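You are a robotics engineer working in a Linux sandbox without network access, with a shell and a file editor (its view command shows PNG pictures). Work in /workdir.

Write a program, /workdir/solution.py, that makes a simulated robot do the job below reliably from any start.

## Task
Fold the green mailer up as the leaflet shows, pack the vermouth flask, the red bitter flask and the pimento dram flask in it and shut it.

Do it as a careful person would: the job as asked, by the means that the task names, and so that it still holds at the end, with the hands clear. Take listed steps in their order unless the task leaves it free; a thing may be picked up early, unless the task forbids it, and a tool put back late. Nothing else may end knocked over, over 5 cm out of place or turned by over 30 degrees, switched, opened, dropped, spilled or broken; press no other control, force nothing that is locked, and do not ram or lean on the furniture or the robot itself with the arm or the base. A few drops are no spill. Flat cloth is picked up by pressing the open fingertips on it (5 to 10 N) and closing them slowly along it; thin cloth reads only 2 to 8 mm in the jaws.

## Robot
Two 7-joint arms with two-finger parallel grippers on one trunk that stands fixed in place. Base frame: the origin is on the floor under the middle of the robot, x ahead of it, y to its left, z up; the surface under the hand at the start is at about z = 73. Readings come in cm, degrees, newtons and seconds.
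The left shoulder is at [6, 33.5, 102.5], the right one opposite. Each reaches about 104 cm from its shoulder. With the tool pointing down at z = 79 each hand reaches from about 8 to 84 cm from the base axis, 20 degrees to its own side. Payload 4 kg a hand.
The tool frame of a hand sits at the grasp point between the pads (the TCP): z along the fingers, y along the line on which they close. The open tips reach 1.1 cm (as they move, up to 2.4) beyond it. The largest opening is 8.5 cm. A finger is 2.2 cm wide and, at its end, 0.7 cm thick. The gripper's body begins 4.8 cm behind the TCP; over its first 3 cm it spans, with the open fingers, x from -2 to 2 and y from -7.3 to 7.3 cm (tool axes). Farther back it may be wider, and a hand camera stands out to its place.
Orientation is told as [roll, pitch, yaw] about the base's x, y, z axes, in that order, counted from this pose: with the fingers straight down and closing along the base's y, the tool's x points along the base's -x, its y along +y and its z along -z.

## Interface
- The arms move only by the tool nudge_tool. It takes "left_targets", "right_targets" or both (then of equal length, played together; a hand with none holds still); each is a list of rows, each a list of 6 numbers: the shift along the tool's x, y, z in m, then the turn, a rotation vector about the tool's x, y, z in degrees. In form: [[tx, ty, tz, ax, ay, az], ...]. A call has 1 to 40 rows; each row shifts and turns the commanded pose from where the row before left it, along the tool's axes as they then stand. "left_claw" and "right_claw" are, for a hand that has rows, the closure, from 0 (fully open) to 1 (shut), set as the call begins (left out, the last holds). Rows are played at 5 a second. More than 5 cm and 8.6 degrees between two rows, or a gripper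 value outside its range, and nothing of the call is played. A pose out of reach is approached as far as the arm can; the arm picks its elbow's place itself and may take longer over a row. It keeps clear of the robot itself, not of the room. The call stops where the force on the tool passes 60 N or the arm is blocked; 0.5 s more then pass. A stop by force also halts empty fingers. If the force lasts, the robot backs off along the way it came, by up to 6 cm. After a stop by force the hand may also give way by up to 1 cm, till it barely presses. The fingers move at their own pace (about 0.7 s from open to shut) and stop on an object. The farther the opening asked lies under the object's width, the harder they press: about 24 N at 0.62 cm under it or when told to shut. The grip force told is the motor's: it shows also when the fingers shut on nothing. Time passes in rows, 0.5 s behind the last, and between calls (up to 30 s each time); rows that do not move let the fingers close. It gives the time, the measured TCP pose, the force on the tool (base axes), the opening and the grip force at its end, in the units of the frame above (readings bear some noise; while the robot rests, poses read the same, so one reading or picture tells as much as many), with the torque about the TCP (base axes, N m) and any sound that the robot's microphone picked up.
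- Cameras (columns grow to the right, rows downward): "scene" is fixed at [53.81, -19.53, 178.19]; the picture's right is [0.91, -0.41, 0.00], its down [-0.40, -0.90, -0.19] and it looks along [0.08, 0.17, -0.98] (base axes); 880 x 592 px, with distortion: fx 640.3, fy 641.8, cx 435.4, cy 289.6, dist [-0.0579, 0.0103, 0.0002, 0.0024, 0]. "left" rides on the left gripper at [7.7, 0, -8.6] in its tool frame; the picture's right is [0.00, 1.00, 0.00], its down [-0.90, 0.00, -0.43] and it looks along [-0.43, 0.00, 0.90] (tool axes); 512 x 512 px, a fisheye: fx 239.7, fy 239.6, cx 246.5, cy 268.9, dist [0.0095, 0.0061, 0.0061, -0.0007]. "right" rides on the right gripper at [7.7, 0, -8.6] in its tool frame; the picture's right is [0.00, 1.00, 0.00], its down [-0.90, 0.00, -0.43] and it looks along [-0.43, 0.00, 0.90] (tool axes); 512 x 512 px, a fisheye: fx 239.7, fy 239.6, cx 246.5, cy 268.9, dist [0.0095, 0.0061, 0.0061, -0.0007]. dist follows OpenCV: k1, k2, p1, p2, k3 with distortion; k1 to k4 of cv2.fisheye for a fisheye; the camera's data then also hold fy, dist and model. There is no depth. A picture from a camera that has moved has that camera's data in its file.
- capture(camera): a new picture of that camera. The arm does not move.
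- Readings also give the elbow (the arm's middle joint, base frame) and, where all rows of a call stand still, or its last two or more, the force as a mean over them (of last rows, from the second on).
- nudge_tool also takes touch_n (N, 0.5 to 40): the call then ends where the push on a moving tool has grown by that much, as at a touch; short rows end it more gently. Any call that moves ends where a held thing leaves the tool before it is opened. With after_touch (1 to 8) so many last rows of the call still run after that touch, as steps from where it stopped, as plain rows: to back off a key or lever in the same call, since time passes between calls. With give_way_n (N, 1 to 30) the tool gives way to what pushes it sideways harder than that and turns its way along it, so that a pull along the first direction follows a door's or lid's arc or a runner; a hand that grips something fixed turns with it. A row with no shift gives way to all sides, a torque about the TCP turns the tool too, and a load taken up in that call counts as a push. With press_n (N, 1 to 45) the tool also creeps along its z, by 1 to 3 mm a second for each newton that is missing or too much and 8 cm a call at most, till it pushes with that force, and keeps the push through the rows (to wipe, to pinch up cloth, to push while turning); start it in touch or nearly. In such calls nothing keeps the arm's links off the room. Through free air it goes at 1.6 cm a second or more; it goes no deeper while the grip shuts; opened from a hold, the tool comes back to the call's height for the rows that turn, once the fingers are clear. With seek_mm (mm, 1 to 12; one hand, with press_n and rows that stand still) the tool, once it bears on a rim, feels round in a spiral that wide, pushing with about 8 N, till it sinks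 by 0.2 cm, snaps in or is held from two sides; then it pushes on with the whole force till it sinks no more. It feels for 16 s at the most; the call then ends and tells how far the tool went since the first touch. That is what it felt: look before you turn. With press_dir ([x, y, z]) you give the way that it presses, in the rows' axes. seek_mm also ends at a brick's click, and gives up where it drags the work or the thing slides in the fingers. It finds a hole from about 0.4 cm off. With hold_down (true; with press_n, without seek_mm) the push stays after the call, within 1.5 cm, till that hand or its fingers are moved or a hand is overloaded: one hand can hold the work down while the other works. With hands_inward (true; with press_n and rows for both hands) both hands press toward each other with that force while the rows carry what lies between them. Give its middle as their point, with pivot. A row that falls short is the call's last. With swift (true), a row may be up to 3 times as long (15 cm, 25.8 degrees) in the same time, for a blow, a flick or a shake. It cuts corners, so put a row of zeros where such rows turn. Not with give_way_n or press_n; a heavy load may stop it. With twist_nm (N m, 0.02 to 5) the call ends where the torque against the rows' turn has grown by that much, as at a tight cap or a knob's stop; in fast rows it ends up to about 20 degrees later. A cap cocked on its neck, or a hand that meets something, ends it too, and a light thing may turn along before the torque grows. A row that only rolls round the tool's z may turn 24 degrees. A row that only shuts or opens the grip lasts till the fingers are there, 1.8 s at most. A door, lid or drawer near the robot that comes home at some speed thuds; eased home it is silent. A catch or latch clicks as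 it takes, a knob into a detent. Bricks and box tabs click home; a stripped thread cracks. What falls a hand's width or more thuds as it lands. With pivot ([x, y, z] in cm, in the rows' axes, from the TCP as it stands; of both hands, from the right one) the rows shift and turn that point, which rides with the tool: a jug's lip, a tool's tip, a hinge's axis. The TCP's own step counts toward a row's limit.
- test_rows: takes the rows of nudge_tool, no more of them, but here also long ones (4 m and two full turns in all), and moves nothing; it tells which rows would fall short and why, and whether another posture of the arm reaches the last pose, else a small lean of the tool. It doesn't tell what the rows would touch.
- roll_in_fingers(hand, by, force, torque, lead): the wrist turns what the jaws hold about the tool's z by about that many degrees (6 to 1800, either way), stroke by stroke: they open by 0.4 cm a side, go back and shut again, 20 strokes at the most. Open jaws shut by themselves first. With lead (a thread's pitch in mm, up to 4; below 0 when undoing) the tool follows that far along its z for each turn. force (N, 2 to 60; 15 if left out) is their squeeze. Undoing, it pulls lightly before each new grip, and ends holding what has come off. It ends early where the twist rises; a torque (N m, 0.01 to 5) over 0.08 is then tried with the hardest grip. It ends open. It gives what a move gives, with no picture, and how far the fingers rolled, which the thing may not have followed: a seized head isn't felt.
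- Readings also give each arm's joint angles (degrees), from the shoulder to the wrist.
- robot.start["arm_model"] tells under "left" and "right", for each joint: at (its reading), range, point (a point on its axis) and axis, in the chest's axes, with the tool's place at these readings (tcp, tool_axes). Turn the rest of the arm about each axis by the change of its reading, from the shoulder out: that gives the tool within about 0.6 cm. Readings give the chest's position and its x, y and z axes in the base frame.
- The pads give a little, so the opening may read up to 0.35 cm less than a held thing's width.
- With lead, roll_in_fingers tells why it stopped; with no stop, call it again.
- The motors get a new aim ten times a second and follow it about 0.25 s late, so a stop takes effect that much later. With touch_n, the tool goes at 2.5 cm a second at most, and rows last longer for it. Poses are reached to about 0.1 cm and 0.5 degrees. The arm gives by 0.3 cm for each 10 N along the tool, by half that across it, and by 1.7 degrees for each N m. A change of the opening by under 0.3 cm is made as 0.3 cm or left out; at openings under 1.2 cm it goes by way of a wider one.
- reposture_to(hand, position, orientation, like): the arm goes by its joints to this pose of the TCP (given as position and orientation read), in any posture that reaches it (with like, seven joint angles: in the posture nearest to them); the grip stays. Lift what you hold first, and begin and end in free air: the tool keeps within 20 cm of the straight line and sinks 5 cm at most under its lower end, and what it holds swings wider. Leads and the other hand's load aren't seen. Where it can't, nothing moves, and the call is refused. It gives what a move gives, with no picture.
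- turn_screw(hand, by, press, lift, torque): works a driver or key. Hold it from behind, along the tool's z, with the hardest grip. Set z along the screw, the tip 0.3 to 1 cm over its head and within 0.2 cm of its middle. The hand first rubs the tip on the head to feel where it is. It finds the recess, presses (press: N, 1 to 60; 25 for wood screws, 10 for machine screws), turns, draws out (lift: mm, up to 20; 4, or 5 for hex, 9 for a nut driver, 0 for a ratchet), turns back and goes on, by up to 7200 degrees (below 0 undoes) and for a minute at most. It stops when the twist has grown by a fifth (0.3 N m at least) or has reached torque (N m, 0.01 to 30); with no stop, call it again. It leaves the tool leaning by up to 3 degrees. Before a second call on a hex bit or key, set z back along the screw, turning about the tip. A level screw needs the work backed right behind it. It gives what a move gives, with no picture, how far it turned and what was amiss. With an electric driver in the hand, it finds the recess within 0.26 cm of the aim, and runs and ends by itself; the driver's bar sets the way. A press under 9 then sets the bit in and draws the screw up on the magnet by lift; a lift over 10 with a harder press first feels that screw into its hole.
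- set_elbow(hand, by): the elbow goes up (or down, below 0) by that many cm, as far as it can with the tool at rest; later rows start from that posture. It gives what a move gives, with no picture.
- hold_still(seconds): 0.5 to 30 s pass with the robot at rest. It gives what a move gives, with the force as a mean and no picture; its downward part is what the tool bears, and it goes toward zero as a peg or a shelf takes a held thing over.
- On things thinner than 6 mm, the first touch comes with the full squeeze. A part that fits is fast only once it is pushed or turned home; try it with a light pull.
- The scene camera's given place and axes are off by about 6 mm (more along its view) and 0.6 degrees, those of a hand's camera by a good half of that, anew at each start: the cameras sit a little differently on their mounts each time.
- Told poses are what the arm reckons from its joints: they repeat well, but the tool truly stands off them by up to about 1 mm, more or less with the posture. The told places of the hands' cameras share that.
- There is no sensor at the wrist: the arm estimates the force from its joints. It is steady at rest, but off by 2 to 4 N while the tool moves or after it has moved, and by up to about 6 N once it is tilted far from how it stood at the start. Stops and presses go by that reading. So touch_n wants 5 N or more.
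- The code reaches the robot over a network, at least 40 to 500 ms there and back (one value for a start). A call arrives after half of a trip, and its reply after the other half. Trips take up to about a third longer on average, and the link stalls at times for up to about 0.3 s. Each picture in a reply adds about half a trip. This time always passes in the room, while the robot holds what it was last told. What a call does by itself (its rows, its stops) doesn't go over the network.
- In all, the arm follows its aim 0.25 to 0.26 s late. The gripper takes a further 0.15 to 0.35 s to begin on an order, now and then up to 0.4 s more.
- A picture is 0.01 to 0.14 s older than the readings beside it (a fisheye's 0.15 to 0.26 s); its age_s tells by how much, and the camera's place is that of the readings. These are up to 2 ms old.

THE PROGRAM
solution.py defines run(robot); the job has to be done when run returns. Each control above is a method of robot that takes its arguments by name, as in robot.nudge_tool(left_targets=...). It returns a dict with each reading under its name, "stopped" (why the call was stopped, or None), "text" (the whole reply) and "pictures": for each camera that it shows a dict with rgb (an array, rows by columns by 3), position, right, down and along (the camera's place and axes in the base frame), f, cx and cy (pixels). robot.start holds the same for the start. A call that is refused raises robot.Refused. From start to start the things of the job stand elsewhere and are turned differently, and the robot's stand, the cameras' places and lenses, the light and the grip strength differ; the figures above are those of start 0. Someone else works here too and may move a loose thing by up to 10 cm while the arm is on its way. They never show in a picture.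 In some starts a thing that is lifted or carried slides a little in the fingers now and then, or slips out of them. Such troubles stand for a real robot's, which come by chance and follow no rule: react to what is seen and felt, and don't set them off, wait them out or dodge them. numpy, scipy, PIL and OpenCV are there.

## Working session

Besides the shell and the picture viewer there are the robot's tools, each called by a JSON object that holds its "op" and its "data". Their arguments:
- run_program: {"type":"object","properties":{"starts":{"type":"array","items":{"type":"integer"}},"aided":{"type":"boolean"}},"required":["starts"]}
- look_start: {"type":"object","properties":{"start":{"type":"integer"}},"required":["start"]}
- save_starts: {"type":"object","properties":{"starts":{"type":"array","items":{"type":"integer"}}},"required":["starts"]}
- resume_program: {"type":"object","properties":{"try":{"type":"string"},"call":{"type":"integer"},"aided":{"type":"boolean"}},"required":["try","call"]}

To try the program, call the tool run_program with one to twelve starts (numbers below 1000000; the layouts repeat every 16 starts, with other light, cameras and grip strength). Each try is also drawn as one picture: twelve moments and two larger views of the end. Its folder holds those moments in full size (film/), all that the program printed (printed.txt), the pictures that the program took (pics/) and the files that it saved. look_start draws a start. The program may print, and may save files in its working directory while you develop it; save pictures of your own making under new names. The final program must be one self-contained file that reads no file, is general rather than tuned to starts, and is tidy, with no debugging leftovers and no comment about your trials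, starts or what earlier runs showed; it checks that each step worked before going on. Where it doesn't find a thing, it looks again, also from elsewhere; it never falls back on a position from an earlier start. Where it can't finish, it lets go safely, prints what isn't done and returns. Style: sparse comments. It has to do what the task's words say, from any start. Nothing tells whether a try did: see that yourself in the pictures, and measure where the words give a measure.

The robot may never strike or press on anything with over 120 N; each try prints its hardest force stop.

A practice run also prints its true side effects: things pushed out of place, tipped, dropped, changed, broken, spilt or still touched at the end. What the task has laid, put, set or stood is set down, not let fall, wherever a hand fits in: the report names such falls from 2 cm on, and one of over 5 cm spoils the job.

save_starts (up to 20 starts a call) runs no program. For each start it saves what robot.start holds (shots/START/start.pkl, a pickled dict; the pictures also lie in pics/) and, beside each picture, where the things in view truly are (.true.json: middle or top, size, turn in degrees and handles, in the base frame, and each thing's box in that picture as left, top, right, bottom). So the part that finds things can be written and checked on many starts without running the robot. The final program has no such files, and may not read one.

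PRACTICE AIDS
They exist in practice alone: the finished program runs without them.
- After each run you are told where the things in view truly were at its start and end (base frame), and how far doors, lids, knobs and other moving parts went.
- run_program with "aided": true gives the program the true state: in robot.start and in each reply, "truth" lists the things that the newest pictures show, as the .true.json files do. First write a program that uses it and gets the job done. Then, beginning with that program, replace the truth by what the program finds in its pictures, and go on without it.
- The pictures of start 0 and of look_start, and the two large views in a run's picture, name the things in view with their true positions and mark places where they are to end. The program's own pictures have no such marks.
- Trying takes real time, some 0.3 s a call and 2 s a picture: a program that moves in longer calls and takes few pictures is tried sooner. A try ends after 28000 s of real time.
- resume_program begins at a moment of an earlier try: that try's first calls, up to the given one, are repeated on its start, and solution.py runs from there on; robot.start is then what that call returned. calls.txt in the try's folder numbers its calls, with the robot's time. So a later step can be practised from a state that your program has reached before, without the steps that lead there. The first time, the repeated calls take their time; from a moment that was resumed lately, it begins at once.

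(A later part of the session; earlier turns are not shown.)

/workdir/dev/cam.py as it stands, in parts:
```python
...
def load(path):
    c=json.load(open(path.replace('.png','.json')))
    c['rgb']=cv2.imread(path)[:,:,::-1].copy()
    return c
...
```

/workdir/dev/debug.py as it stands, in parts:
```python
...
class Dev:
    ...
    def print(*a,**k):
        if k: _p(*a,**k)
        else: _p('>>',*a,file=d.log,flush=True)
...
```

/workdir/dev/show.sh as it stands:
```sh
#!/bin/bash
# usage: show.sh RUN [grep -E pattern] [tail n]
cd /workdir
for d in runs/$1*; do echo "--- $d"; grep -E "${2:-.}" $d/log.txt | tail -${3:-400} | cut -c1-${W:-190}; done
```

{"op": "run_program", "data": {"starts": [0,1,2,4], "aided": true}}

```text
start 0: the program ran to its end; ended at 1050 s after 622 calls; force stops 0; side effects: pimento dram flask was let fall 2 cm into its place; picture: runs/033_start0/film.png
truly, at the start (base frame, cm): green mailer middle [53.8, 22.7, 73.1], turned -71.0 degrees; vermouth flask middle [59.7, -15.2, 74.1], turned 76.0 degrees; green mailer inside top [54.1, 22.8, 73.3], turned -71.0 degrees; red bitter flask middle [53.7, -26.9, 74.1], turned 41.0 degrees; pimento dram flask middle [73.1, -22.5, 74.1], turned 26.0 degrees; green mailer front wall middle [45.6, 19.9, 73.1], turned to 0.0 degrees (shut 90.0, open 0.0); green mailer left front ear middle [41.8, 31.4, 73.1], turned to -0.0 degrees (shut 90.0, open 0.0); green mailer back wall middle [62.0, 25.5, 73.1], turned to -0.0 degrees (shut 90.0, open 0.0); green mailer left outer wall middle [49.7, 34.6, 73.1], turned to -0.0 degrees (shut 90.0, open 0.0); green mailer right front ear middle [49.6, 8.5, 73.1], turned to -0.0 degrees (shut 90.0, open 0.0); green mailer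 right outer wall middle [57.8, 10.8, 73.1], turned to -0.0 degrees (shut 90.0, open 0.0); green mailer left wall top middle [48.7, 37.5, 73.1], turned to 0.0 degrees (shut 90.0, open 0.0); green mailer right wall top middle [58.8, 7.8, 73.1], turned to 0.0 degrees (shut 90.0, open 0.0); green mailer right inner wall middle [59.8, 5.0, 73.1], turned to 0.0 degrees (shut 90.0, open 0.0); green mailer left back ear middle [57.9, 36.9, 73.1], turned to 0.0 degrees (shut 90.0, open 0.0); green mailer right back ear middle [65.7, 14.0, 73.1], turned to 0.0 degrees (shut 90.0, open 0.0)
truly, at the end (base frame, cm): green mailer middle [53.6, 28.3, 73.1], turned -156.0 degrees; vermouth flask middle [58.6, 30.5, 74.4], turned -153.0 degrees; green mailer inside top [53.8, 28.0, 73.3], turned -156.0 degrees; red bitter flask middle [48.3, 24.6, 74.4], turned -152.0 degrees; pimento dram flask middle [51.5, 15.1, 75.0], turned 119.0 degrees; green mailer tuck flap middle [55.8, 23.5, 92.5], turned to -1.2 degrees (shut 90.0, open 0.0); green mailer lid middle [55.9, 23.3, 84.4], turned to 1.1 degrees (shut 90.0, open 0.0); green mailer left lid wing middle [65.7, 27.7, 84.5], turned to -0.9 degrees (shut 90.0, open 0.0); green mailer right lid wing middle [46.2, 18.9, 84.5], turned to 1.3 degrees (shut 90.0, open 0.0); green mailer left wall top middle [62.3, 32.3, 78.6], turned to 92.5 degrees (shut 90.0, open 0.0); green mailer right wall top middle [45.0, 24.4, 78.7], turned to 88.2 degrees (shut 90.0, open 0.0); green mailer back wall middle [56.0, 23.0, 75.9], turned to 91.1 degrees (shut 90.0, open 0.0); green mailer front wall middle [51.2, 33.7, 75.9], turned to 90.5 degrees (shut 90.0, open 0.0); green mailer left inner wall middle [62.0, 32.1, 75.9], turned to 86.8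 degrees (shut 90.0, open 0.0); green mailer right inner wall middle [45.3, 24.6, 76.0], turned to 91.1 degrees (shut 90.0, open 0.0); green mailer left outer wall middle [62.6, 32.4, 75.9], turned to 89.5 degrees (shut 90.0, open 0.0)
truly, parts that move: green mailer front wall turns from 90 (shut) to 0 (open) degrees: 0 at the start, 0 to 131.9 on the way, 90.5 at the end; green mailer left front ear turns from 90 (shut) to 0 (open) degrees: -0 at the start, -0 to 153.6 on the way, 89.5 at the end; green mailer back wall turns from 90 (shut) to 0 (open) degrees: -0 at the start, -0 to 135.4 on the way, 91.1 at the end; green mailer left outer wall turns from 90 (shut) to 0 (open) degrees: -0 at the start, -0 to 90.4 on the way, 89.5 at the end; green mailer right front ear turns from 90 (shut) to 0 (open) degrees: -0 at the start, -0 to 163.4 on the way, 89.5 at the end; green mailer right outer wall turns from 90 (shut) to 0 (open) degrees: -0 at the start, -0 to 90.5 on the way, 89.5 at the end; green mailer left wall top turns from 90 (shut) to 0 (open) degrees: 0 at the start, -0.1 to 99.2 on the way, 92.5 at the end; green mailer right wall top turns from 90 (shut) to 0 (open) degrees: 0 at the start, -0.1 to 98.2 on the way, 88.2 at the end

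start 1: the program ran to its end; ended at 466 s after 236 calls; force stops 0; side effects: none; picture: runs/033_start1/film.png
truly, at the start (base frame, cm): green mailer middle [42.6, 16.0, 73.1], turned -94.0 degrees; vermouth flask middle [31.9, -9.3, 74.1], turned 152.0 degrees; green mailer inside top [43.0, 16.0, 73.3], turned -94.0 degrees; red bitter flask middle [57.6, -3.6, 74.1], turned 110.0 degrees; pimento dram flask middle [56.7, -16.8, 74.1], turned 165.0 degrees; green mailer right inner wall middle [41.4, -2.7, 73.1], turned to 0.0 degrees (shut 90.0, open 0.0); green mailer right wall top middle [41.6, 0.4, 73.1], turned to 0.0 degrees (shut 90.0, open 0.0); green mailer right back ear middle [50.3, 3.4, 73.1], turned to 0.0 degrees (shut 90.0, open 0.0); green mailer right lid wing middle [59.1, 4.2, 73.1], turned to 0.0 degrees (shut 90.0, open 0.0); green mailer right outer wall middle [41.8, 3.5, 73.1], turned to -0.0 degrees (shut 90.0, open 0.0); green mailer left outer wall middle [43.4, 28.6, 73.1], turned to -0.0 degrees (shut 90.0, open 0.0); green mailer left wall top middle [43.5, 31.7, 73.1], turned to 0.0 degrees (shut 90.0, open 0.0); green mailer left back ear middle [51.8, 27.6, 73.1], turned to 0.0 degrees (shut 90.0, open 0.0); green mailer left inner wall middle [43.7, 34.7, 73.1], turned to 0.0 degrees (shut 90.0, open 0.0); green mailer left front ear middle [34.8, 28.6, 73.1], turned to -0.0 degrees (shut 90.0, open 0.0); green mailer back wall middle [51.2, 15.5, 73.1], turned to -0.0 degrees (shut 90.0, open 0.0)
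truly, at the end (base frame, cm): green mailer middle [42.3, 14.9, 73.1], turned -88.0 degrees; vermouth flask middle [34.1, -21.0, 74.1], turned -90.0 degrees; green mailer inside top [42.7, 14.9, 73.3], turned -88.0 degrees; red bitter flask middle [65.9, -9.6, 74.1], turned -90.0 degrees; pimento dram flask middle [56.5, -21.1, 74.1], turned -91.0 degrees; green mailer left lid wing middle [48.1, 25.9, 84.5], turned to -0.7 degrees (shut 90.0, open 0.0); green mailer right lid wing middle [49.0, 4.5, 84.5], turned to 0.2 degrees (shut 90.0, open 0.0); green mailer tuck flap middle [48.9, 15.2, 92.5], turned to 0.5 degrees (shut 90.0, open 0.0); green mailer right wall top middle [42.7, 5.4, 78.6], turned to 92.6 degrees (shut 90.0, open 0.0); green mailer left inner wall middle [41.5, 33.6, 73.3], turned to 0.0 degrees (shut 90.0, open 0.0); green mailer left front ear middle [38.6, 24.2, 75.8], turned to 91.2 degrees (shut 90.0, open 0.0); green mailer left wall top middle [41.6, 30.6, 73.2], turned to -0.0 degrees (shut 90.0, open 0.0); green mailer left back ear middle [45.3, 24.4, 75.8], turned to 92.3 degrees (shut 90.0, open 0.0); green mailer left outer wall middle [41.8, 27.5, 73.2], turned to 0.7 degrees (shut 90.0, open 0.0); green mailer right outer wall middle [42.7, 5.1, 75.9], turned to 89.5 degrees (shut 90.0, open 0.0); green mailer lid middle [48.6, 15.2, 84.4], turned to -1.4 degrees (shut 90.0, open 0.0)
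truly, parts that move: green mailer right inner wall turns from 90 (shut) to 0 (open) degrees: 0 at the start, 0 to 109.7 on the way, 86.7 at the end; green mailer right wall top turns from 90 (shut) to 0 (open) degrees: 0 at the start, -0.1 to 98.3 on the way, 92.6 at the end; green mailer right back ear turns from 90 (shut) to 0 (open) degrees: 0 at the start, -1.3 to 161.9 on the way, 90 at the end; green mailer right lid wing turns from 90 (shut) to 0 (open) degrees: 0 at the start, 0 to 0.2 on the way, 0.2 at the end; green mailer right outer wall turns from 90 (shut) to 0 (open) degrees: -0 at the start, -0 to 90.5 on the way, 89.5 at the end; green mailer left outer wall turns from 90 (shut) to 0 (open) degrees: -0 at the start, -0 to 3.6 on the way, 0.7 at the end; green mailer left wall top turns from 90 (shut) to 0 (open) degrees: 0 at the start, -0.1 to 0 on the way, -0 at the end; green mailer left back ear turns from 90 (shut) to 0 (open) degrees: 0 at the start, -1.9 to 156.9 on the way, 92.3 at the end

start 2: the program ran to its end; ended at 378 s after 200 calls; force stops 0; side effects: none; picture: runs/033_start2/film.png
truly, at the start (base frame, cm): green mailer middle [49.9, 19.1, 73.2], turned -146.0 degrees; vermouth flask middle [59.0, -29.4, 74.1], turned 119.0 degrees; green mailer inside top [50.2, 18.8, 73.3], turned -146.0 degrees; red bitter flask middle [60.4, -16.7, 74.1], turned -168.0 degrees; pimento dram flask middle [42.4, -24.5, 74.1], turned -82.0 degrees; green mailer back wall middle [54.8, 12.0, 73.2], turned to -0.1 degrees (shut 90.0, open 0.0); green mailer right back ear middle [44.7, 5.3, 73.2], turned to 0.0 degrees (shut 90.0, open 0.0); green mailer lid middle [59.5, 4.9, 73.2], turned to 0.0 degrees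 (shut 90.0, open 0.0); green mailer right outer wall middle [39.5, 12.1, 73.2], turned to 0.0 degrees (shut 90.0, open 0.0); green mailer left back ear middle [64.7, 18.9, 73.2], turned to -0.0 degrees (shut 90.0, open 0.0); green mailer front wall middle [45.1, 26.3, 73.2], turned to -0.0 degrees (shut 90.0, open 0.0); green mailer left outer wall middle [60.4, 26.2, 73.2], turned to -0.0 degrees (shut 90.0, open 0.0); green mailer right lid wing middle [50.8, -1.2, 73.2], turned to 0.0 degrees (shut 90.0, open 0.0); green mailer right wall top middle [36.9, 10.4, 73.2], turned to -0.0 degrees (shut 90.0, open 0.0); green mailer left lid wing middle [68.5, 10.8, 73.2], turned to -0.0 degrees (shut 90.0, open 0.0); green mailer left wall top middle [62.9, 27.9, 73.2], turned to -0.0 degrees (shut 90.0, open 0.0)
truly, at the end (base frame, cm): green mailer middle [43.9, 13.1, 73.1], turned -89.0 degrees; vermouth flask middle [59.0, -29.4, 74.1], turned 119.0 degrees; green mailer inside top [44.3, 13.1, 73.3], turned -89.0 degrees; red bitter flask middle [60.4, -16.7, 74.1], turned -168.0 degrees; pimento dram flask middle [42.4, -24.5, 74.1], turned -82.0 degrees; green mailer right lid wing middle [50.5, 2.5, 84.5], turned to 0.2 degrees (shut 90.0, open 0.0); green mailer left lid wing middle [50.3, 23.9, 84.5], turned to -0.8 degrees (shut 90.0, open 0.0); green mailer right wall top middle [44.0, 3.6, 78.6], turned to 92.8 degrees (shut 90.0, open 0.0); green mailer right outer wall middle [44.0, 3.3, 75.9], turned to 89.5 degrees (shut 90.0, open 0.0); green mailer left inner wall middle [43.7, 31.8, 73.3], turned to 0.0 degrees (shut 90.0, open 0.0); green mailer right inner wall middle [44.0, 4.0, 75.9], turned to 86.5 degrees (shut 90.0, open 0.0); green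 mailer left front ear middle [40.5, 22.6, 75.7], turned to 90.1 degrees (shut 90.0, open 0.0); green mailer left wall top middle [43.7, 28.8, 73.2], turned to -0.0 degrees (shut 90.0, open 0.0); green mailer tuck flap middle [50.9, 13.2, 92.5], turned to 0.6 degrees (shut 90.0, open 0.0); green mailer left back ear middle [47.2, 22.5, 75.9], turned to 93.1 degrees (shut 90.0, open 0.0); green mailer left outer wall middle [43.8, 25.7, 73.2], turned to 0.7 degrees (shut 90.0, open 0.0)
truly, parts that move: green mailer back wall turns from 90 (shut) to 0 (open) degrees: -0.1 at the start, -0.1 to 135.4 on the way, 87.7 at the end; green mailer right back ear turns from 90 (shut) to 0 (open) degrees: 0 at the start, -1.3 to 163.4 on the way, 89.5 at the end; green mailer lid turns from 90 (shut) to 0 (open) degrees: 0 at the start, -9.7 to 10.7 on the way, -1.4 at the end; green mailer right outer wall turns from 90 (shut) to 0 (open) degrees: 0 at the start, 0 to 90.5 on the way, 89.5 at the end; green mailer left back ear turns from 90 (shut) to 0 (open) degrees: -0 at the start, -2.1 to 158.3 on the way, 93.1 at the end; green mailer front wall turns from 90 (shut) to 0 (open) degrees: -0 at the start, -0 to 132.4 on the way, 90.8 at the end; green mailer left outer wall turns from 90 (shut) to 0 (open) degrees: -0 at the start, -0.1 to 2.3 on the way, 0.7 at the end; green mailer right lid wing turns from 90 (shut) to 0 (open) degrees: 0 at the start, 0 to 0.2 on the way, 0.2 at the end

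start 4: the program ran to its end; ended at 115 s after 89 calls; force stops 0; side effects: none; picture: runs/033_start4/film.png
truly, at the start (base frame, cm): green mailer middle [45.1, 28.2, 73.2], turned 21.0 degrees; vermouth flask middle [47.0, -16.5, 74.1], turned 95.0 degrees; green mailer inside top [45.0, 28.6, 73.3], turned 21.0 degrees; red bitter flask middle [35.9, -0.2, 74.1], turned -81.0 degrees; pimento dram flask middle [52.6, -2.8, 74.1], turned -92.0 degrees; green mailer right back ear middle [53.4, 40.5, 73.2], turned to -0.0 degrees (shut 90.0, open 0.0); green mailer right lid wing middle [49.0, 48.2, 73.1], turned to 0.0 degrees (shut 90.0, open 0.0); green mailer right wall top middle [59.8, 33.8, 73.2], turned to -0.0 degrees (shut 90.0, open 0.0); green mailer right outer wall middle [56.9, 32.7, 73.2], turned to 0.0 degrees (shut 90.0, open 0.0); green mailer right inner wall middle [62.6, 34.9, 73.2], turned to 0.0 degrees (shut 90.0, open 0.0); green mailer back wall middle [42.1, 36.3, 73.2], turned to -0.1 degrees (shut 90.0, open 0.0); green mailer lid middle [39.0, 44.2, 73.1], turned to 0.0 degrees (shut 90.0, open 0.0); green mailer right front ear middle [59.5, 24.6, 73.2], turned to -0.0 degrees (shut 90.0, open 0.0); leaflet middle [78.6, 26.6, 86.3], turned -93.0 degrees; green mailer left front ear middle [36.9, 15.9, 73.2], turned to -0.0 degrees (shut 90.0, open 0.0); green mailer tuck flap middle [36.1, 51.8, 73.2], turned to -0.0 degrees (shut 90.0, open 0.0)
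truly, at the end (base frame, cm): green mailer middle [38.8, 18.1, 73.2], turned -87.0 degrees; vermouth flask middle [47.0, -16.5, 74.1], turned 95.0 degrees; green mailer inside top [39.2, 18.1, 73.3], turned -87.0 degrees; red bitter flask middle [32.5, -16.0, 74.1], turned -90.0 degrees; pimento dram flask middle [58.6, -5.5, 74.1], turned -90.0 degrees; green mailer left inner wall middle [37.9, 36.8, 73.2], turned to 0.1 degrees (shut 90.0, open 0.0); green mailer right inner wall middle [39.8, -0.6, 73.1], turned to 0.0 degrees (shut 90.0, open 0.0); green mailer left wall top middle [38.1, 33.8, 73.2], turned to -0.1 degrees (shut 90.0, open 0.0); green mailer right wall top middle [39.6, 2.4, 73.2], turned to -0.0 degrees (shut 90.0, open 0.0); green mailer left outer wall middle [38.2, 30.7, 73.2], turned to 0.0 degrees (shut 90.0, open 0.0); green mailer right outer wall middle [39.5, 5.5, 73.2], turned to 0.0 degrees (shut 90.0, open 0.0); green mailer right front ear middle [30.9, 5.6, 73.2], turned to 0.0 degrees (shut 90.0, open 0.0); green mailer left front ear middle [29.7, 29.8, 73.2], turned to 0.0 degrees (shut 90.0, open 0.0); green mailer left back ear middle [46.8, 30.6, 73.2], turned to 0.1 degrees (shut 90.0, open 0.0); green mailer right back ear middle [47.9, 6.4, 73.2], turned to 0.1 degrees (shut 90.0, open 0.0); green mailer left lid wing middle [55.6, 29.6, 73.2], turned to 0.0 degrees (shut 90.0, open 0.0)
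truly, parts that move: green mailer right back ear turns from 90 (shut) to 0 (open) degrees: -0 at the start, -0 to 0.1 on the way, 0.1 at the end; green mailer right lid wing turns from 90 (shut) to 0 (open) degrees: 0 at the start, 0 to 0.1 on the way, 0.1 at the end; green mailer right wall top turns from 90 (shut) to 0 (open) degrees: -0 at the start, -0.1 to -0 on the way, -0 at the end; green mailer right outer wall turns from 90 (shut) to 0 (open) degrees: 0 at the start, -0.2 to 0 on the way, 0 at the end; green mailer right inner wall turns from 90 (shut) to 0 (open) degrees: 0 at the start, 0 to 0.1 on the way, 0 at the end; green mailer back wall turns from 90 (shut) to 0 (open) degrees: -0.1 at the start, -0.1 to 0.1 on the way, -0 at the end; green mailer lid turns from 90 (shut) to 0 (open) degrees: 0 at the start, 0 to 0 on the way, -0 at the end; green mailer right front ear turns from 90 (shut) to 0 (open) degrees: -0 at the start, -0 to 0.1 on the way, 0 at the end
```

```bash
cd /workdir; dev/show.sh 033 "====|>>|##|site|STOP|reach"
```

```text
--- runs/033_start0
==== step 0 from call 0
## survey n=0 t=0 sup 0.00 err -0.02,-0.25,-0.4 
## look n=35 t=70 sup 0.98 err -0.03,-0.28,-0.3 
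## look n=43 t=80 sup 0.99 err -0.06,-0.21,-0.0 
## look n=47 t=83 sup 0.98 err -0.01,-0.22,0.0 
## look n=55 t=93 sup 0.99 err -0.11,-0.24,0.0 
## calibrate n=65 t=108 sup 0.99 err -0.03,-0.04,-0.3 
site {'x': np.float64(53.5), 'y': 4, 'yaw': -100}
==== step 1 from call 65
## look n=70 t=114 sup 0.98 err 0.06,0.04,-0.3 
## look n=83 t=146 sup 0.97 err 0.02,0.00,-0.7 B 17/16
## look n=93 t=176 sup 0.98 err 0.06,-0.05,-0.8 B 77/?
==== step 2 from call 93
## look n=99 t=181 sup 0.96 err 0.02,-0.05,-0.8 
## look n=107 t=196 sup 0.87 err -0.19,0.00,-0.3 F 17/18
## look n=117 t=222 sup 0.96 err 0.03,-0.10,-1.0 F 78/?
==== step 3 from call 117
## look n=123 t=231 sup 0.92 err -0.07,-0.01,-1.0 
## look n=138 t=268 sup 0.98 err 0.04,-0.08,-0.9 F 70/? B 67/? lfe 90/90 lbe 93/93
==== step 4 from call 138
## look n=144 t=277 sup 0.98 err -0.03,0.04,-0.9 
## look n=159 t=315 sup 0.98 err 0.03,-0.03,-1.0 F 70/? B 66/? rfe 90/96 rbe 94/?
==== step 5 from call 159
## look n=165 t=322 sup 0.97 err 0.06,-0.03,-1.0 rfe 90/96
## look n=179 t=351 sup 0.97 err 0.02,-0.05,-1.0 ro 46/44
## look n=188 t=364 sup 0.95 err 0.08,-0.06,-0.9 F 91/92 B 88/91 L -5/-10 lfe 90/98 lbe 93/106
## look n=225 t=416 sup 0.97 err 0.01,-0.09,-0.5 F 91/? B 88/? ro 91/90 rt 90/88 ri 90/?
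==== step 6 from call 225
## look n=231 t=424 sup 0.95 err 0.05,-0.02,-0.5 
## look n=245 t=455 sup 0.98 err 0.02,-0.03,-0.4 lo 46/44
## look n=251 t=463 sup 0.96 err 0.04,-0.11,-0.3 
## look n=274 t=499 sup 0.97 err -0.00,-0.01,-0.7 F 96/91 B 88/? lo 89/90 lt 79/93 li 90/86
==== step 7 from call 274
>> {}
## look n=288 t=518 sup 0.92 err -0.07,-0.03,-0.8 lt 79/93
>> in hand 0.92 [-0.12 -0.02  0.  ]
>> {'vermouth': (np.float64(-3.8138986620972446), np.float64(0.7651320116509228), np.float64(0.2897358888484405))}
## look n=307 t=542 sup 0.88 err 0.02,-0.11,-0.5 lt 79/93
>> in hand 0.85 [-0.03  0.25  0.  ]
>> {'vermouth': (np.float64(-5.932933044945579), np.float64(0.6326969924008085), np.float64(-0.016669122856342256)), 'red bitter': (np.float64(5.925370170482288), np.float64(0.57661802153472
## look n=330 t=583 sup 0.81 err 0.13,0.01,-1.3 F 86/90 lt 79/93
>> in hand 0.23 [ 6.43 -2.12  0.  ]
>> pimento dram flask: the right hand fell short
>> pimento dram flask: the pimento dram flask is not where it was seen
>> pimento dram flask: the pimento dram flask is not where it was seen
>> pimento dram flask: the pimento dram flask is not where it was seen
==== FAILED Failed('could not move the pimento dram flask') 
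--- runs/033_start1
==== step 0 from call 0
## survey n=0 t=0 sup 0.00 err -0.27,-0.17,0.3 
>> vermouth flask: the flask is not in the jaws
## look n=58 t=107 sup 0.98 err -0.26,-0.17,0.3 
## look n=66 t=117 sup 0.98 err -0.22,-0.13,-0.1 
## calibrate n=76 t=133 sup 0.99 err -0.02,0.02,0.2 
site {'x': np.float64(42.5), 'y': 13, 'yaw': -90}
==== step 1 from call 76
## look n=81 t=139 sup 0.98 err -0.01,-0.05,0.1 
## look n=94 t=174 sup 0.92 err -0.01,-0.08,0.1 B 17/17
## look n=104 t=206 sup 0.98 err -0.03,-0.07,0.3 B 78/?
==== step 2 from call 104
## look n=110 t=212 sup 0.97 err -0.07,-0.07,0.4 
## look n=118 t=228 sup 0.92 err -0.13,-0.01,-0.1 F 17/17
## look n=128 t=256 sup 0.97 err 0.28,-0.08,0.3 F 75/?
==== step 3 from call 128
## look n=134 t=264 sup 0.98 err 0.11,-0.06,0.4 
## look n=149 t=304 sup 0.98 err -0.07,-0.03,0.3 F 71/? B 66/? lfe 76/91 lbe 93/92
==== step 4 from call 149
## look n=155 t=312 sup 0.97 err -0.07,0.00,0.3 lfe 76/91
## look n=170 t=352 sup 0.98 err -0.06,-0.05,0.3 F 70/? B 66/? lfe 76/91 rfe 89/94 rbe 95/96
==== step 5 from call 170
## look n=176 t=361 sup 0.96 err -0.03,-0.01,0.2 lfe 76/91 rfe 89/94
## look n=190 t=392 sup 0.98 err -0.06,-0.04,0.3 lfe 76/91 rfe 89/94 ro 46/45
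## look n=199 t=405 sup 0.97 err 0.01,-0.05,0.4 F 92/92 B 90/92 lfe 76/103 lbe 93/102
## look n=236 t=464 sup 0.97 err 0.05,-0.04,0.6 F 79/? B 88/? lfe 76/91 ro 89/90 rt 62/93 ri 44/?
==== FAILED Failed('could not roll the right wall in') 
--- runs/033_start2
==== step 0 from call 0
## survey n=0 t=0 sup 0.00 err 0.06,0.21,-0.1 
## look n=8 t=16 sup 0.97 err 0.02,0.21,0.0 
## look n=16 t=28 sup 0.98 err -0.06,0.11,-0.6 
## look n=20 t=32 sup 0.98 err -0.03,0.12,-0.6 
## look n=28 t=42 sup 0.98 err -0.07,0.19,-0.3 
## look n=32 t=45 sup 0.98 err -0.07,0.17,-0.2 
## look n=40 t=54 sup 0.98 err -0.08,0.16,0.3 
## calibrate n=50 t=69 sup 0.99 err 0.09,0.07,0.5 
site {'x': np.float64(43.5), 'y': 13, 'yaw': -90}
==== step 1 from call 50
## look n=55 t=75 sup 0.98 err 0.08,0.04,-0.6 
## look n=68 t=109 sup 0.96 err 0.08,0.06,-0.4 B 17/17
## look n=78 t=140 sup 0.98 err 0.11,0.05,0.4 B 78/?
==== step 2 from call 78
## look n=84 t=146 sup 0.97 err 0.08,0.07,0.5 
## look n=92 t=161 sup 0.91 err -0.05,0.08,0.2 F 17/17
## look n=102 t=188 sup 0.98 err 0.16,0.01,0.3 F 77/?
==== step 3 from call 102
## look n=108 t=198 sup 0.97 err 0.16,0.01,0.4 
## look n=123 t=238 sup 0.98 err 0.06,0.05,0.4 F 70/? B 66/? lfe 89/90 lbe 94/93
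==== step 4 from call 123
## look n=129 t=246 sup 0.95 err 0.06,0.07,0.2 
## look n=144 t=284 sup 0.97 err 0.06,0.06,0.4 F 70/? B 67/? rfe 90/96 rbe 95/96
==== step 5 from call 144
## look n=150 t=293 sup 0.94 err 0.08,0.09,0.2 rfe 90/96
## look n=164 t=324 sup 0.98 err 0.06,0.06,0.2 rfe 90/96 ro 47/45
## look n=173 t=336 sup 0.95 err 0.15,0.03,0.3 F 92/92 B 90/91 lfe 89/95 lbe 94/104
## look n=200 t=377 sup 0.98 err 0.15,0.08,-0.4 F 99/? B 87/? rbe 95/90 ro 88/90 rt 68/93 ri 44/86
==== FAILED Failed('could not roll the right wall in') 
--- runs/033_start4
==== step 0 from call 0
## survey n=0 t=0 sup 0.00 err 0.18,-0.04,0.1 
## look n=34 t=49 sup 0.98 err 0.17,-0.04,0.0 
## look n=42 t=61 sup 0.98 err 0.10,-0.11,0.5 
## look n=46 t=64 sup 0.98 err 0.13,-0.08,0.4 
## look n=54 t=76 sup 0.99 err 0.08,-0.11,-0.0 
## look n=58 t=79 sup 0.98 err 0.17,-0.07,-0.0 
## look n=66 t=89 sup 0.99 err 0.10,-0.18,-0.2 
## look n=70 t=91 sup 0.98 err 0.11,-0.15,-0.2 
## look n=78 t=99 sup 0.99 err 0.18,-0.16,-0.0 
80 calibrate:686 l -18.4,3.4,22.9 f-2,-2,1 w0.0 r 18.0,4.1,23.1 f-1,1,1 w0.0 |   left hand out of reach, approached as far as the arm can: row 13 (row 13: joint 6, 7 at its end (1 is at the 
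83 calibrate:686 l -18.4,3.4,23.0 f1,-2,0 w0.0 r 17.8,3.6,23.3 f-1,2,-0 w0.0 |   left hand out of reach, approached as far as the arm can: row 1 (row 1: joint 6, 7 at its end (1 is at the sh
## calibrate n=83 t=104 sup 0.99 err 0.18,-0.16,-0.0 
==== FAILED Failed('the left hand fell short') 
87 withdraw:724 l -18.9,3.2,23.9 f-1,-0,-1 w0.0 |   left hand out of reach, approached as far as the arm can: row 1 (row 1: joint 6, 7 at its end (1 is at the shoulder); short by 2.4 cm and 
88 withdraw:728 l -19.0,3.1,24.2 f-2,-1,0 w0.0 |   left hand out of reach, approached as far as the arm can: row 1 (row 1: joint 6, 7 at its end (1 is at the shoulder); short by 0.8 cm and 0
```

```bash
cd /workdir; awk '$1>=275 && $1<=375 || /^>>/' runs/033_start0/log.txt | cut -c1-230 | head -90
```

```text
275 packed:940 r -0.0,-1.1,13.5 f0,1,1 w8.5 |  
277 packed:943 r 17.9,-3.1,14.5 f0,1,0 w8.5 |  
>> {}
278 take:849 r 35.9,15.3,10.1 f1,1,1 w6.6 |  
280 take:859 r 36.0,15.4,5.3 f-0,-1,0 w6.6 |  
281 take:860 r 36.0,15.3,3.1 f0,-1,1 w6.6 |  
282 take:861 r 35.9,15.3,3.2 f0,-1,1 w4.1 g24 |  
283 stow:917 r 36.0,15.3,6.2 f0,-1,-1 w4.1 g24 | V(65.3,-30.6,77.2 y-90 t0) 
284 stow:918 r 18.1,-3.1,6.6 f1,1,-0 w4.1 g24 | V(49.5,-10.4,77.6 y-95 t0) 
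285 stow:919 r -3.8,-0.1,10.3 f1,1,0 w4.1 g24 | V(55.4,10.9,81.3 y-95 t0) 
>> in hand 0.92 [-0.12 -0.02  0.  ]
290 set_down:878 r -3.7,0.1,4.2 f-0,-0,-1 w4.1 g24 | V(55.5,10.8,75.2 y-96 t0) 
291 set_down:879 r -3.8,-0.1,3.4 f-0,-1,1 w4.0 g22 | V(55.4,10.9,74.4 y-96 t0) TOUCH
292 set_down:881 r -3.8,-0.1,3.4 f0,-0,0 w4.8 |  
293 set_down:882 r -3.8,-0.0,13.3 f1,-0,1 w4.8 |  
294 packed:940 r -0.1,-1.0,13.4 f0,-0,1 w8.5 |  
296 packed:943 r 18.0,-3.1,14.4 f-0,-0,1 w8.5 |  
>> {'vermouth': (np.float64(-3.8138986620972446), np.float64(0.7651320116509228), np.float64(0.2897358888484405))}
297 take:849 r 37.3,1.4,10.0 f1,1,-0 w6.6 |  
299 take:859 r 37.3,1.3,5.2 f0,-1,0 w6.6 |  
300 take:860 r 37.3,1.3,3.0 f1,0,2 w6.6 |  
301 take:861 r 37.3,1.3,3.1 f2,0,2 w4.0 g24 |  
302 stow:917 r 37.3,1.4,6.3 f-0,0,-1 w4.0 g24 | R(51.4,-30.0,77.3 y-92 t0) 
303 stow:918 r 18.0,-3.1,6.5 f1,-0,-1 w4.0 g23 | R(49.6,-10.3,77.6 y-97 t0) 
304 stow:919 r 3.8,-0.1,10.3 f1,0,-1 w4.0 g24 | R(54.5,3.4,81.3 y-97 t0) 
>> in hand 0.85 [-0.03  0.25  0.  ]
309 set_down:878 r 3.8,-0.4,4.2 f-1,1,-0 w4.0 g24 | R(54.3,3.3,75.2 y-97 t0) 
310 set_down:879 r 3.8,-0.4,3.3 f-0,1,2 w4.0 g24 | R(54.3,3.3,74.4 y-97 t0) TOUCH
311 set_down:881 r 3.8,-0.4,3.3 f-1,1,2 w4.8 |  
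312 set_down:882 r 3.9,-0.5,13.3 f0,0,-0 w4.7 |  
313 spread:933 r 0.0,-0.5,5.7 f0,-0,2 w0.0 |  
314 spread:934 r 0.0,-0.5,3.1 f1,-0,2 w0.0 |  
315 spread:935 r 0.0,-0.4,3.1 f1,-0,2 w5.0 | V(55.5,12.8,74.4 y-97 t0) R(54.0,1.2,74.4 y-99 t0) 
316 spread:936 r 0.1,-0.6,13.1 f1,0,0 w5.0 |  
317 packed:940 r 0.0,-1.0,13.3 f1,1,-0 w8.5 |  
319 packed:943 r 18.0,-3.1,14.3 f-0,1,0 w8.5 |  
>> {'vermouth': (np.float64(-5.932933044945579), np.float64(0.6326969924008085), np.float64(-0.016669122856342256)), 'red bitter': (np.float64(5.925370170482288), np.float64(0.5766180215347264), np.float64(-0.016669122856342256))}
320 take:849 r 27.9,22.4,9.9 f1,0,1 w6.6 |  
322 take:859 r 27.3,22.5,5.2 f-0,-0,-0 w6.6 |  
323 take:860 r 27.2,22.5,3.0 f0,0,2 w6.6 |  
324 take:861 r 27.2,22.5,3.0 f0,-0,2 w4.0 g24 |  
325 stow:917 r 27.2,22.4,6.1 f-0,0,-1 w4.0 g24 | P(73.0,-22.5,77.2 y25 t0) 
326 stow:918 r 18.0,-3.1,6.5 f1,1,-2 w4.0 g24 | box(49.4,6.9,73.1 y-129 t0) V(53.0,11.3,74.4 y-127 t0) R(46.5,1.2,74.4 y-127 t0) P(49.5,-10.3,77.6 y-97 t0) 
327 stow:919 r -0.1,-0.2,10.3 f2,-2,2 w4.0 g24 | L=2 box(50.1,17.4,73.1 y-133 t0) V(53.9,21.3,74.4 y-132 t0) R(46.6,11.8,74.4 y-131 t0) P(54.7,7.2,81.4 y-97 t0) 
>> in hand 0.23 [ 6.43 -2.12  0.  ]
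332 set_down:878 r -0.8,2.3,7.5 f9,8,40 w4.0 g24 | T=-6 box(53.6,28.4,73.1 y-155 t0) V(58.6,30.6,74.4 y-153 t0) R(48.3,24.5,74.4 y-152 t0) P(52.8,16.2,78.5 y-134 t15) 
>> pimento dram flask: the right hand fell short
333 withdraw:723 r -1.0,1.8,7.3 f5,4,38 w5.5 | T=-9 P(51.5,15.1,75.0 y119 t90) 
334 withdraw:724 r -0.2,2.0,11.1 f1,1,0 w5.5 | T=-1 
335 withdraw:728 r -0.1,2.0,24.9 f-0,-0,1 w5.5 |  
336 rest_upright:712 r 26.1,19.6,24.5 f-1,1,-0 w5.5 |  
337 rest_upright:713 r 26.6,21.8,22.7 f0,-1,2 w5.5 |  
338 stand_up:708 r 26.7,21.8,22.7 f-1,-0,-0 w5.5 |  
342 stand_up:708 r 26.6,21.8,28.1 f-0,1,-0 w5.5 |  
343 seek:833 r 33.1,34.1,30.5 f-0,0,0 w8.5 |  
347 seek:833 r 17.6,35.6,30.3 f1,-0,0 w8.5 |  
351 seek:833 r 38.9,25.9,30.3 f0,1,1 w8.5 |  
355 take:849 r 1.5,7.3,10.0 f0,-0,1 w6.6 |  
360 stand_up:708 r 1.5,7.3,28.1 f-1,1,0 w6.6 |  
361 seek:833 r 33.2,34.2,30.3 f-1,0,1 w8.5 |  
365 seek:833 r 17.6,35.6,30.3 f0,-0,1 w8.5 |  
369 seek:833 r 38.8,25.9,30.3 f-0,2,0 w8.5 |  
373 take:849 r 1.3,7.5,9.9 f-0,-0,-1 w6.6 |  
>> pimento dram flask: the pimento dram flask is not where it was seen
>> pimento dram flask: the pimento dram flask is not where it was seen
>> pimento dram flask: the pimento dram flask is not where it was seen
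```

```bash
cd /workdir; grep -B14 -A14 "not in the jaws" runs/033_start1/log.txt | cut -c1-200; awk '$1>=200 && $1<=236' runs/033_start1/log.txt | cut -c1-200
```

```text
6 take:849 r 18.4,16.8,9.9 f-1,-0,-1 w6.6 |  
8 take:859 r 17.8,17.1,5.1 f-1,0,-0 w6.6 |  
9 take:860 r 17.8,17.1,3.0 f-0,0,2 w6.6 |  
10 take:861 r 17.8,17.1,3.0 f-0,0,2 w4.0 g34 |  
11 park:898 r 17.8,17.1,6.2 f-0,-1,-0 w4.0 g34 | R(57.6,-3.4,77.3 y110 t0) 
12 park:899 r 23.8,24.5,6.1 f-2,-0,-1 w4.0 g34 | R(65.9,-9.5,77.2 y-90 t0) 
13 set_down:878 r 23.8,24.4,3.9 f-1,-1,0 w4.0 g34 | R(65.9,-9.5,75.0 y-90 t0) 
14 set_down:879 r 23.8,24.5,3.0 f0,-0,2 w4.0 g34 | R(65.9,-9.5,74.1 y-90 t0) TOUCH
15 set_down:881 r 23.8,24.4,3.0 f0,-0,2 w6.0 |  
16 set_down:882 r 23.8,24.4,13.0 f-0,-0,0 w6.0 |  
17 take:849 r 25.5,-8.8,10.0 f-1,-0,-1 w6.6 |  
19 take:859 r 24.9,-8.7,5.1 f-1,0,1 w6.6 | V(31.0,-15.7,74.1 y154 t0) 
20 take:860 r 25.0,-8.7,3.0 f-0,-1,3 w6.6 | V(30.5,-19.0,74.1 y154 t0) 
21 take:861 r 25.0,-8.7,3.1 f-0,-1,3 w0.0 |  
>> vermouth flask: the flask is not in the jaws
22 withdraw:724 r 25.0,-8.7,10.1 f-0,-1,-1 w0.0 |  
23 withdraw:728 r 24.9,-8.7,25.0 f-1,1,-2 w0.0 |  
24 rest_upright:712 r 23.0,-2.3,24.3 f0,1,0 w0.0 |  
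25 rest_upright:713 r 24.6,-0.6,22.6 f-1,2,0 w0.0 |  
26 stand_up:708 r 24.5,-0.6,22.6 f-1,-1,-1 w0.0 |  
30 take:849 r 35.2,-9.7,10.0 f-1,-0,3 w6.6 |  
32 take:859 r 34.6,-9.4,5.1 f0,-2,2 w6.6 |  
33 take:860 r 34.6,-9.4,3.0 f0,-1,2 w6.6 |  
34 take:861 r 34.6,-9.4,3.0 f-1,-1,2 w4.0 g34 |  
35 park:898 r 34.6,-9.4,6.3 f-1,0,-2 w4.0 g33 | V(30.3,-18.9,77.3 y153 t0) 
36 park:899 r 37.3,-6.7,6.2 f-0,-1,-0 w4.0 g34 | V(34.1,-21.0,77.3 y-90 t0) 
37 set_down:878 r 37.3,-6.7,3.9 f0,-1,0 w4.0 g33 | V(34.0,-21.1,75.0 y-90 t0) 
38 set_down:879 r 37.3,-6.7,3.0 f-0,-1,0 w4.0 g34 | V(34.1,-21.0,74.1 y-90 t0) TOUCH
39 set_down:881 r 37.3,-6.7,3.0 f-0,-0,1 w6.0 |  
200 raise_side:1094 r 23.7,0.1,6.0 f0,2,2 w0.0 | lfe=102 
201 raise_side:1095 r 14.2,0.1,11.2 f0,2,-0 w0.0 | ro=76 
202 roll_side:1129 r 13.4,0.1,9.5 f1,2,-0 w5.2 | ro=86 
203 roll_side:1130 r 8.6,0.0,6.9 f1,0,4 w5.2 | ro=90 rt=67 ri=19 
204 roll_side:1133 l -8.6,-0.0,5.3 f1,-1,13 w4.4 |  
205 roll_side:1134 l -8.6,-0.0,5.1 f-0,-1,26 w4.7 g12 | rt=70 
206 roll_side:1135 r 9.7,0.1,7.5 f-0,-0,0 w3.0 | rt=74 ri=13 
207 roll_side:1136 r 9.2,0.1,7.7 f2,-1,4 w3.2 | ro=88 rt=79 LEFT
208 roll_side:1136 r 8.6,0.1,6.6 f1,1,3 w3.1 | rt=98 ri=21 
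209 roll_side:1137 r 8.8,0.0,3.4 f-5,-2,-1 w3.1 | rbe=92 ri=60 
210 roll_side:1140 r 9.6,0.1,4.1 f3,1,-1 w0.9 g34 | rfe=90 rt=70 ri=110 box(42.4,14.6,73.3 y-87 t1) 
211 roll_side:1143 r 9.5,0.1,3.8 f7,-4,16 w0.9 g34 |  
212 roll_side:1143 r 9.5,0.1,3.8 f9,-6,27 w0.9 g33 |  
213 roll_side:1143 r 9.4,0.1,3.8 f12,-7,37 w0.9 g34 |  
214 roll_side:1145 r 9.2,0.0,3.5 f1,-1,1 w1.7 | rt=73 ri=106 
215 roll_side:1140 r 9.4,0.0,4.1 f-3,1,-3 w0.9 g34 |  
216 roll_side:1143 r 9.5,0.1,3.6 f4,-2,12 w0.9 g34 |  
217 roll_side:1143 r 9.5,0.1,3.6 f7,-4,24 w0.9 g34 |  
218 roll_side:1143 r 9.4,0.1,3.6 f9,-6,32 w0.9 g34 |  
219 roll_side:1145 r 9.2,0.1,3.6 f1,-1,0 w1.7 |  
220 roll_side:1140 r 9.4,0.0,4.1 f-1,-0,-4 w0.9 g33 |  
221 roll_side:1143 r 9.4,0.1,3.7 f4,-4,15 w0.9 g34 | rt=76 
222 roll_side:1143 r 9.4,0.1,3.7 f7,-7,24 w0.9 g34 |  
223 roll_side:1143 r 9.4,0.1,3.7 f9,-9,34 w0.9 g34 | ro=90 
224 roll_side:1145 r 9.2,0.1,3.5 f1,-1,-0 w1.7 | ri=102 
225 roll_side:1148 r 9.4,0.0,3.6 f-0,-0,0 w2.6 |  
226 roll_side:1149 r 9.4,-0.0,11.5 f-0,1,-0 w2.6 |  
227 roll_side:1150 r 9.4,0.0,9.0 f-1,-1,1 w0.0 |  
228 roll_side:1151 r 9.3,0.0,8.2 f6,-5,34 w0.0 | rt=94 ri=87  heard: click, click
229 roll_side:1152 |  
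230 roll_side:1153 r 9.3,0.0,8.2 f1,-1,16 w0.0 |  
231 roll_side:1154 r 23.6,-3.1,21.8 f-1,1,-0 w0.0 | L=-4 
232 unpin:757 l -8.5,0.0,6.3 f-1,2,5 w4.3 | B=89 lfe=99 lbe=96 
233 unpin:758 l -19.9,-1.2,22.4 f-3,1,-3 w4.0 | lfe=91 lbe=92 
236 look:628 cap L=-1
```

```bash
cd /workdir; grep -E "drag:8[01]|^80 |^83 " runs/033_start4/log.txt | grep -E "box|reach" | cut -c1-420; head -c 900 runs/033_start4/calls.txt; ls runs/033_start4 runs/033_start4/pics | head -20; python3 - <<'E'
import pickle
s=pickle.load(open('/workdir/shots/4/start.pkl','rb'))
print([k for k in s]);print([j['range'] for j in s['arm_model']['left']['joints']] if 'joints' in s['arm_model']['left'] else s['arm_model']['left'])
for k in range(16):
    s=pickle.load(open(f'/workdir/shots/{k}/start.pkl','rb'));print(k,s['left_joint angles'],s['right_joint angles'])
E
```

```text
80 calibrate:686 l -18.4,3.4,22.9 f-2,-2,1 w0.0 r 18.0,4.1,23.1 f-1,1,1 w0.0 |   left hand out of reach, approached as far as the arm can: row 13 (row 13: joint 6, 7 at its end (1 is at the shoulder); short by 0.6 cm and 8.0 degrees)
83 calibrate:686 l -18.4,3.4,23.0 f1,-2,0 w0.0 r 17.8,3.6,23.3 f-1,2,-0 w0.0 |   left hand out of reach, approached as far as the arm can: row 1 (row 1: joint 6, 7 at its end (1 is at the shoulder); short by 0.4 cm and 7.0 degrees)
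1 5.8 s nudge_tool
2 7.9 s nudge_tool
3 9.1 s nudge_tool
4 11.4 s nudge_tool
5 13.3 s nudge_tool
6 14.9 s nudge_tool
7 14.9 s capture
8 16.2 s nudge_tool
9 17.6 s nudge_tool
10 19.6 s nudge_tool
11 20.3 s nudge_tool
12 22.1 s nudge_tool
13 22.8 s nudge_tool
14 24.4 s nudge_tool
15 26.0 s nudge_tool
16 27.3 s nudge_tool
17 29.4 s nudge_tool
18 29.5 s capture
19 30.7 s nudge_tool
20 32.1 s nudge_tool
21 34.1 s nudge_tool
22 34.8 s nudge_tool
23 36.0 s nudge_tool
24 36.7 s nudge_tool
25 38.3 s nudge_tool
26 40.1 s nudge_tool
27 41.2 s nudge_tool
28 42.3 s nudge_tool
29 44.2 s nudge_tool
30 46.2 s nudge_tool
31 49.4 s nudge_tool
32 49.5 s capture
33 49.6 s capture
34 49.7 s capture
35 50.9 s nudge_tool
36 52.5 s nudge_tool
37 57.2 s nudge_tool
38 58.8 s nudge_tool
39 61.1 s nudge_tool
40 61.1 s capture
41 61.2 s capture
42 61.3 s capture
43 64.5 s nudge_tool
44 64.5 s capture
45 64.6 s capturuns/033_start4:
calls.txt
film
film.png
log.txt
looks.pkl
pics
printed.txt
solution.py

runs/033_start4/pics:
000_left.json
000_left.png
000_right.json
000_right.png
000_scene.json
000_scene.png
009_right.json
009_right.png
023_right.json
['stopped', 'text', 'time', 'left_position', 'left_orientation', 'left_ft_force', 'left_moment', 'left_gripper_width', 'left_grasp_force', 'left_joint angles', 'left_elbow', 'right_position', 'right_orientation', 'right_ft_force', 'right_moment', 'right_gripper_width', 'right_grasp_force', 'right_joint angles', 'right_elbow', 'chest position', 'chest axes', 'pictures', 'arm_model']
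{'at': [23.2, 37.97, 65.44, 75.78, -34.09, 86.82, -141.17], 'range': [[-175.0, 175.0], [-126.0, 126.0], [-175.0, 175.0], [2.0, 145.0], [-175.0, 175.0], [-117.0, 117.0], [-175.0, 175.0]], 'point': [[6.0, 33.0, -12.84], [6.21, 33.49, 0.0], [18.36, 28.98, 16.59], [30.57, 23.46, 32.82], [47.11, 36.08, 31.33], [55.36, 42.69, 30.75], [55.39, 42.69, 14.01]], 'axis': [[0.0, 0.0, -1.0], [0.3939, 0.9191, 0.0], [0.5654, -0.2423, 0.7884], [-0.4953, 0.6645, 0.5595], [0.7782, 0.6257, -0.0543], [-0.6266, 0.7793, -0.0001], [0.001, 0.0006, -1.0]], 'slides': [False, False, False, False, False, False, False], 'tcp': [55.4, 42.7, -0.2], 'tool_axes': [[-1.0, 0.0005, -0.001], [0.0005, 1.0, 0.0006], [0.001, 0.0006, -1.0]]}
0 [-2.8, 22.2, -26.0, 79.5, 9.7, 80.3, 156.9] [-5.0, 30.8, -40.2, 79.9, 19.9, 76.5, 144.5]
1 [-39.0, 27.1, -69.7, 87.2, 25.5, 83.4, 148.4] [-5.6, 34.3, -42.8, 83.2, 23.8, 71.7, 140.3]
2 [2.4, 30.8, -33.2, 74.2, 16.6, 79.7, 145.3] [-20.3, 34.4, -53.3, 82.5, 27.7, 76.9, 145.5]
3 [17.3, 34.5, 37.8, 79.6, -21.3, 73.1, -158.3] [-0.3, 31.8, -35.8, 78.7, 18.6, 75.3, 144.0]
4 [23.2, 38.0, 65.4, 75.8, -34.1, 86.8, -141.2] [22.6, 27.7, -19.7, 80.8, 9.4, 73.1, 137.1]
5 [17.1, 22.2, -22.1, 76.7, 8.2, 82.5, 141.3] [39.5, 39.0, 71.9, 91.1, -37.8, 77.9, -142.9]
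6 [-9.9, 27.8, -38.1, 87.8, 17.8, 70.6, 149.1] [-15.1, 28.5, -50.3, 78.3, 21.7, 83.0, 145.7]
7 [-40.7, 28.5, -72.1, 89.2, 27.4, 82.3, 146.7] [7.5, 33.9, -31.6, 70.9, 17.3, 79.8, 142.3]
8 [-1.3, 31.3, -35.7, 79.7, 18.3, 74.8, 144.7] [-28.8, 33.2, -56.9, 84.6, 28.1, 77.3, 150.1]
9 [41.7, 22.6, 68.4, 89.5, -21.2, 82.3, -152.0] [-4.6, 32.5, -45.3, 73.3, 22.7, 83.1, 141.3]
10 [-2.2, 17.5, -36.7, 86.4, 10.5, 79.6, 145.0] [-27.9, 32.8, -69.9, 80.2, 30.6, 87.6, 140.0]
11 [-29.6, 29.0, -62.2, 87.7, 25.9, 79.0, 145.3] [-2.6, 19.0, -39.8, 83.9, 12.2, 81.4, 142.5]
12 [-19.9, 33.7, -56.2, 88.8, 28.8, 73.0, 139.6] [-29.8, 40.3, -60.4, 81.3, 35.1, 78.5, 148.4]
13 [3.7, 30.0, -28.2, 78.5, 14.0, 74.9, 147.7] [-25.4, 27.1, -53.9, 89.9, 22.4, 74.5, 148.4]
14 [132.7, -46.0, 76.5, 89.9, 45.4, 99.7, 128.0] [1.7, 32.5, -34.0, 78.5, 18.3, 74.5, 143.6]
15 [6.9, 21.4, -32.0, 83.1, 11.3, 78.8, 140.7] [-36.7, 39.4, -66.5, 82.4, 36.0, 81.4, 149.8]
```

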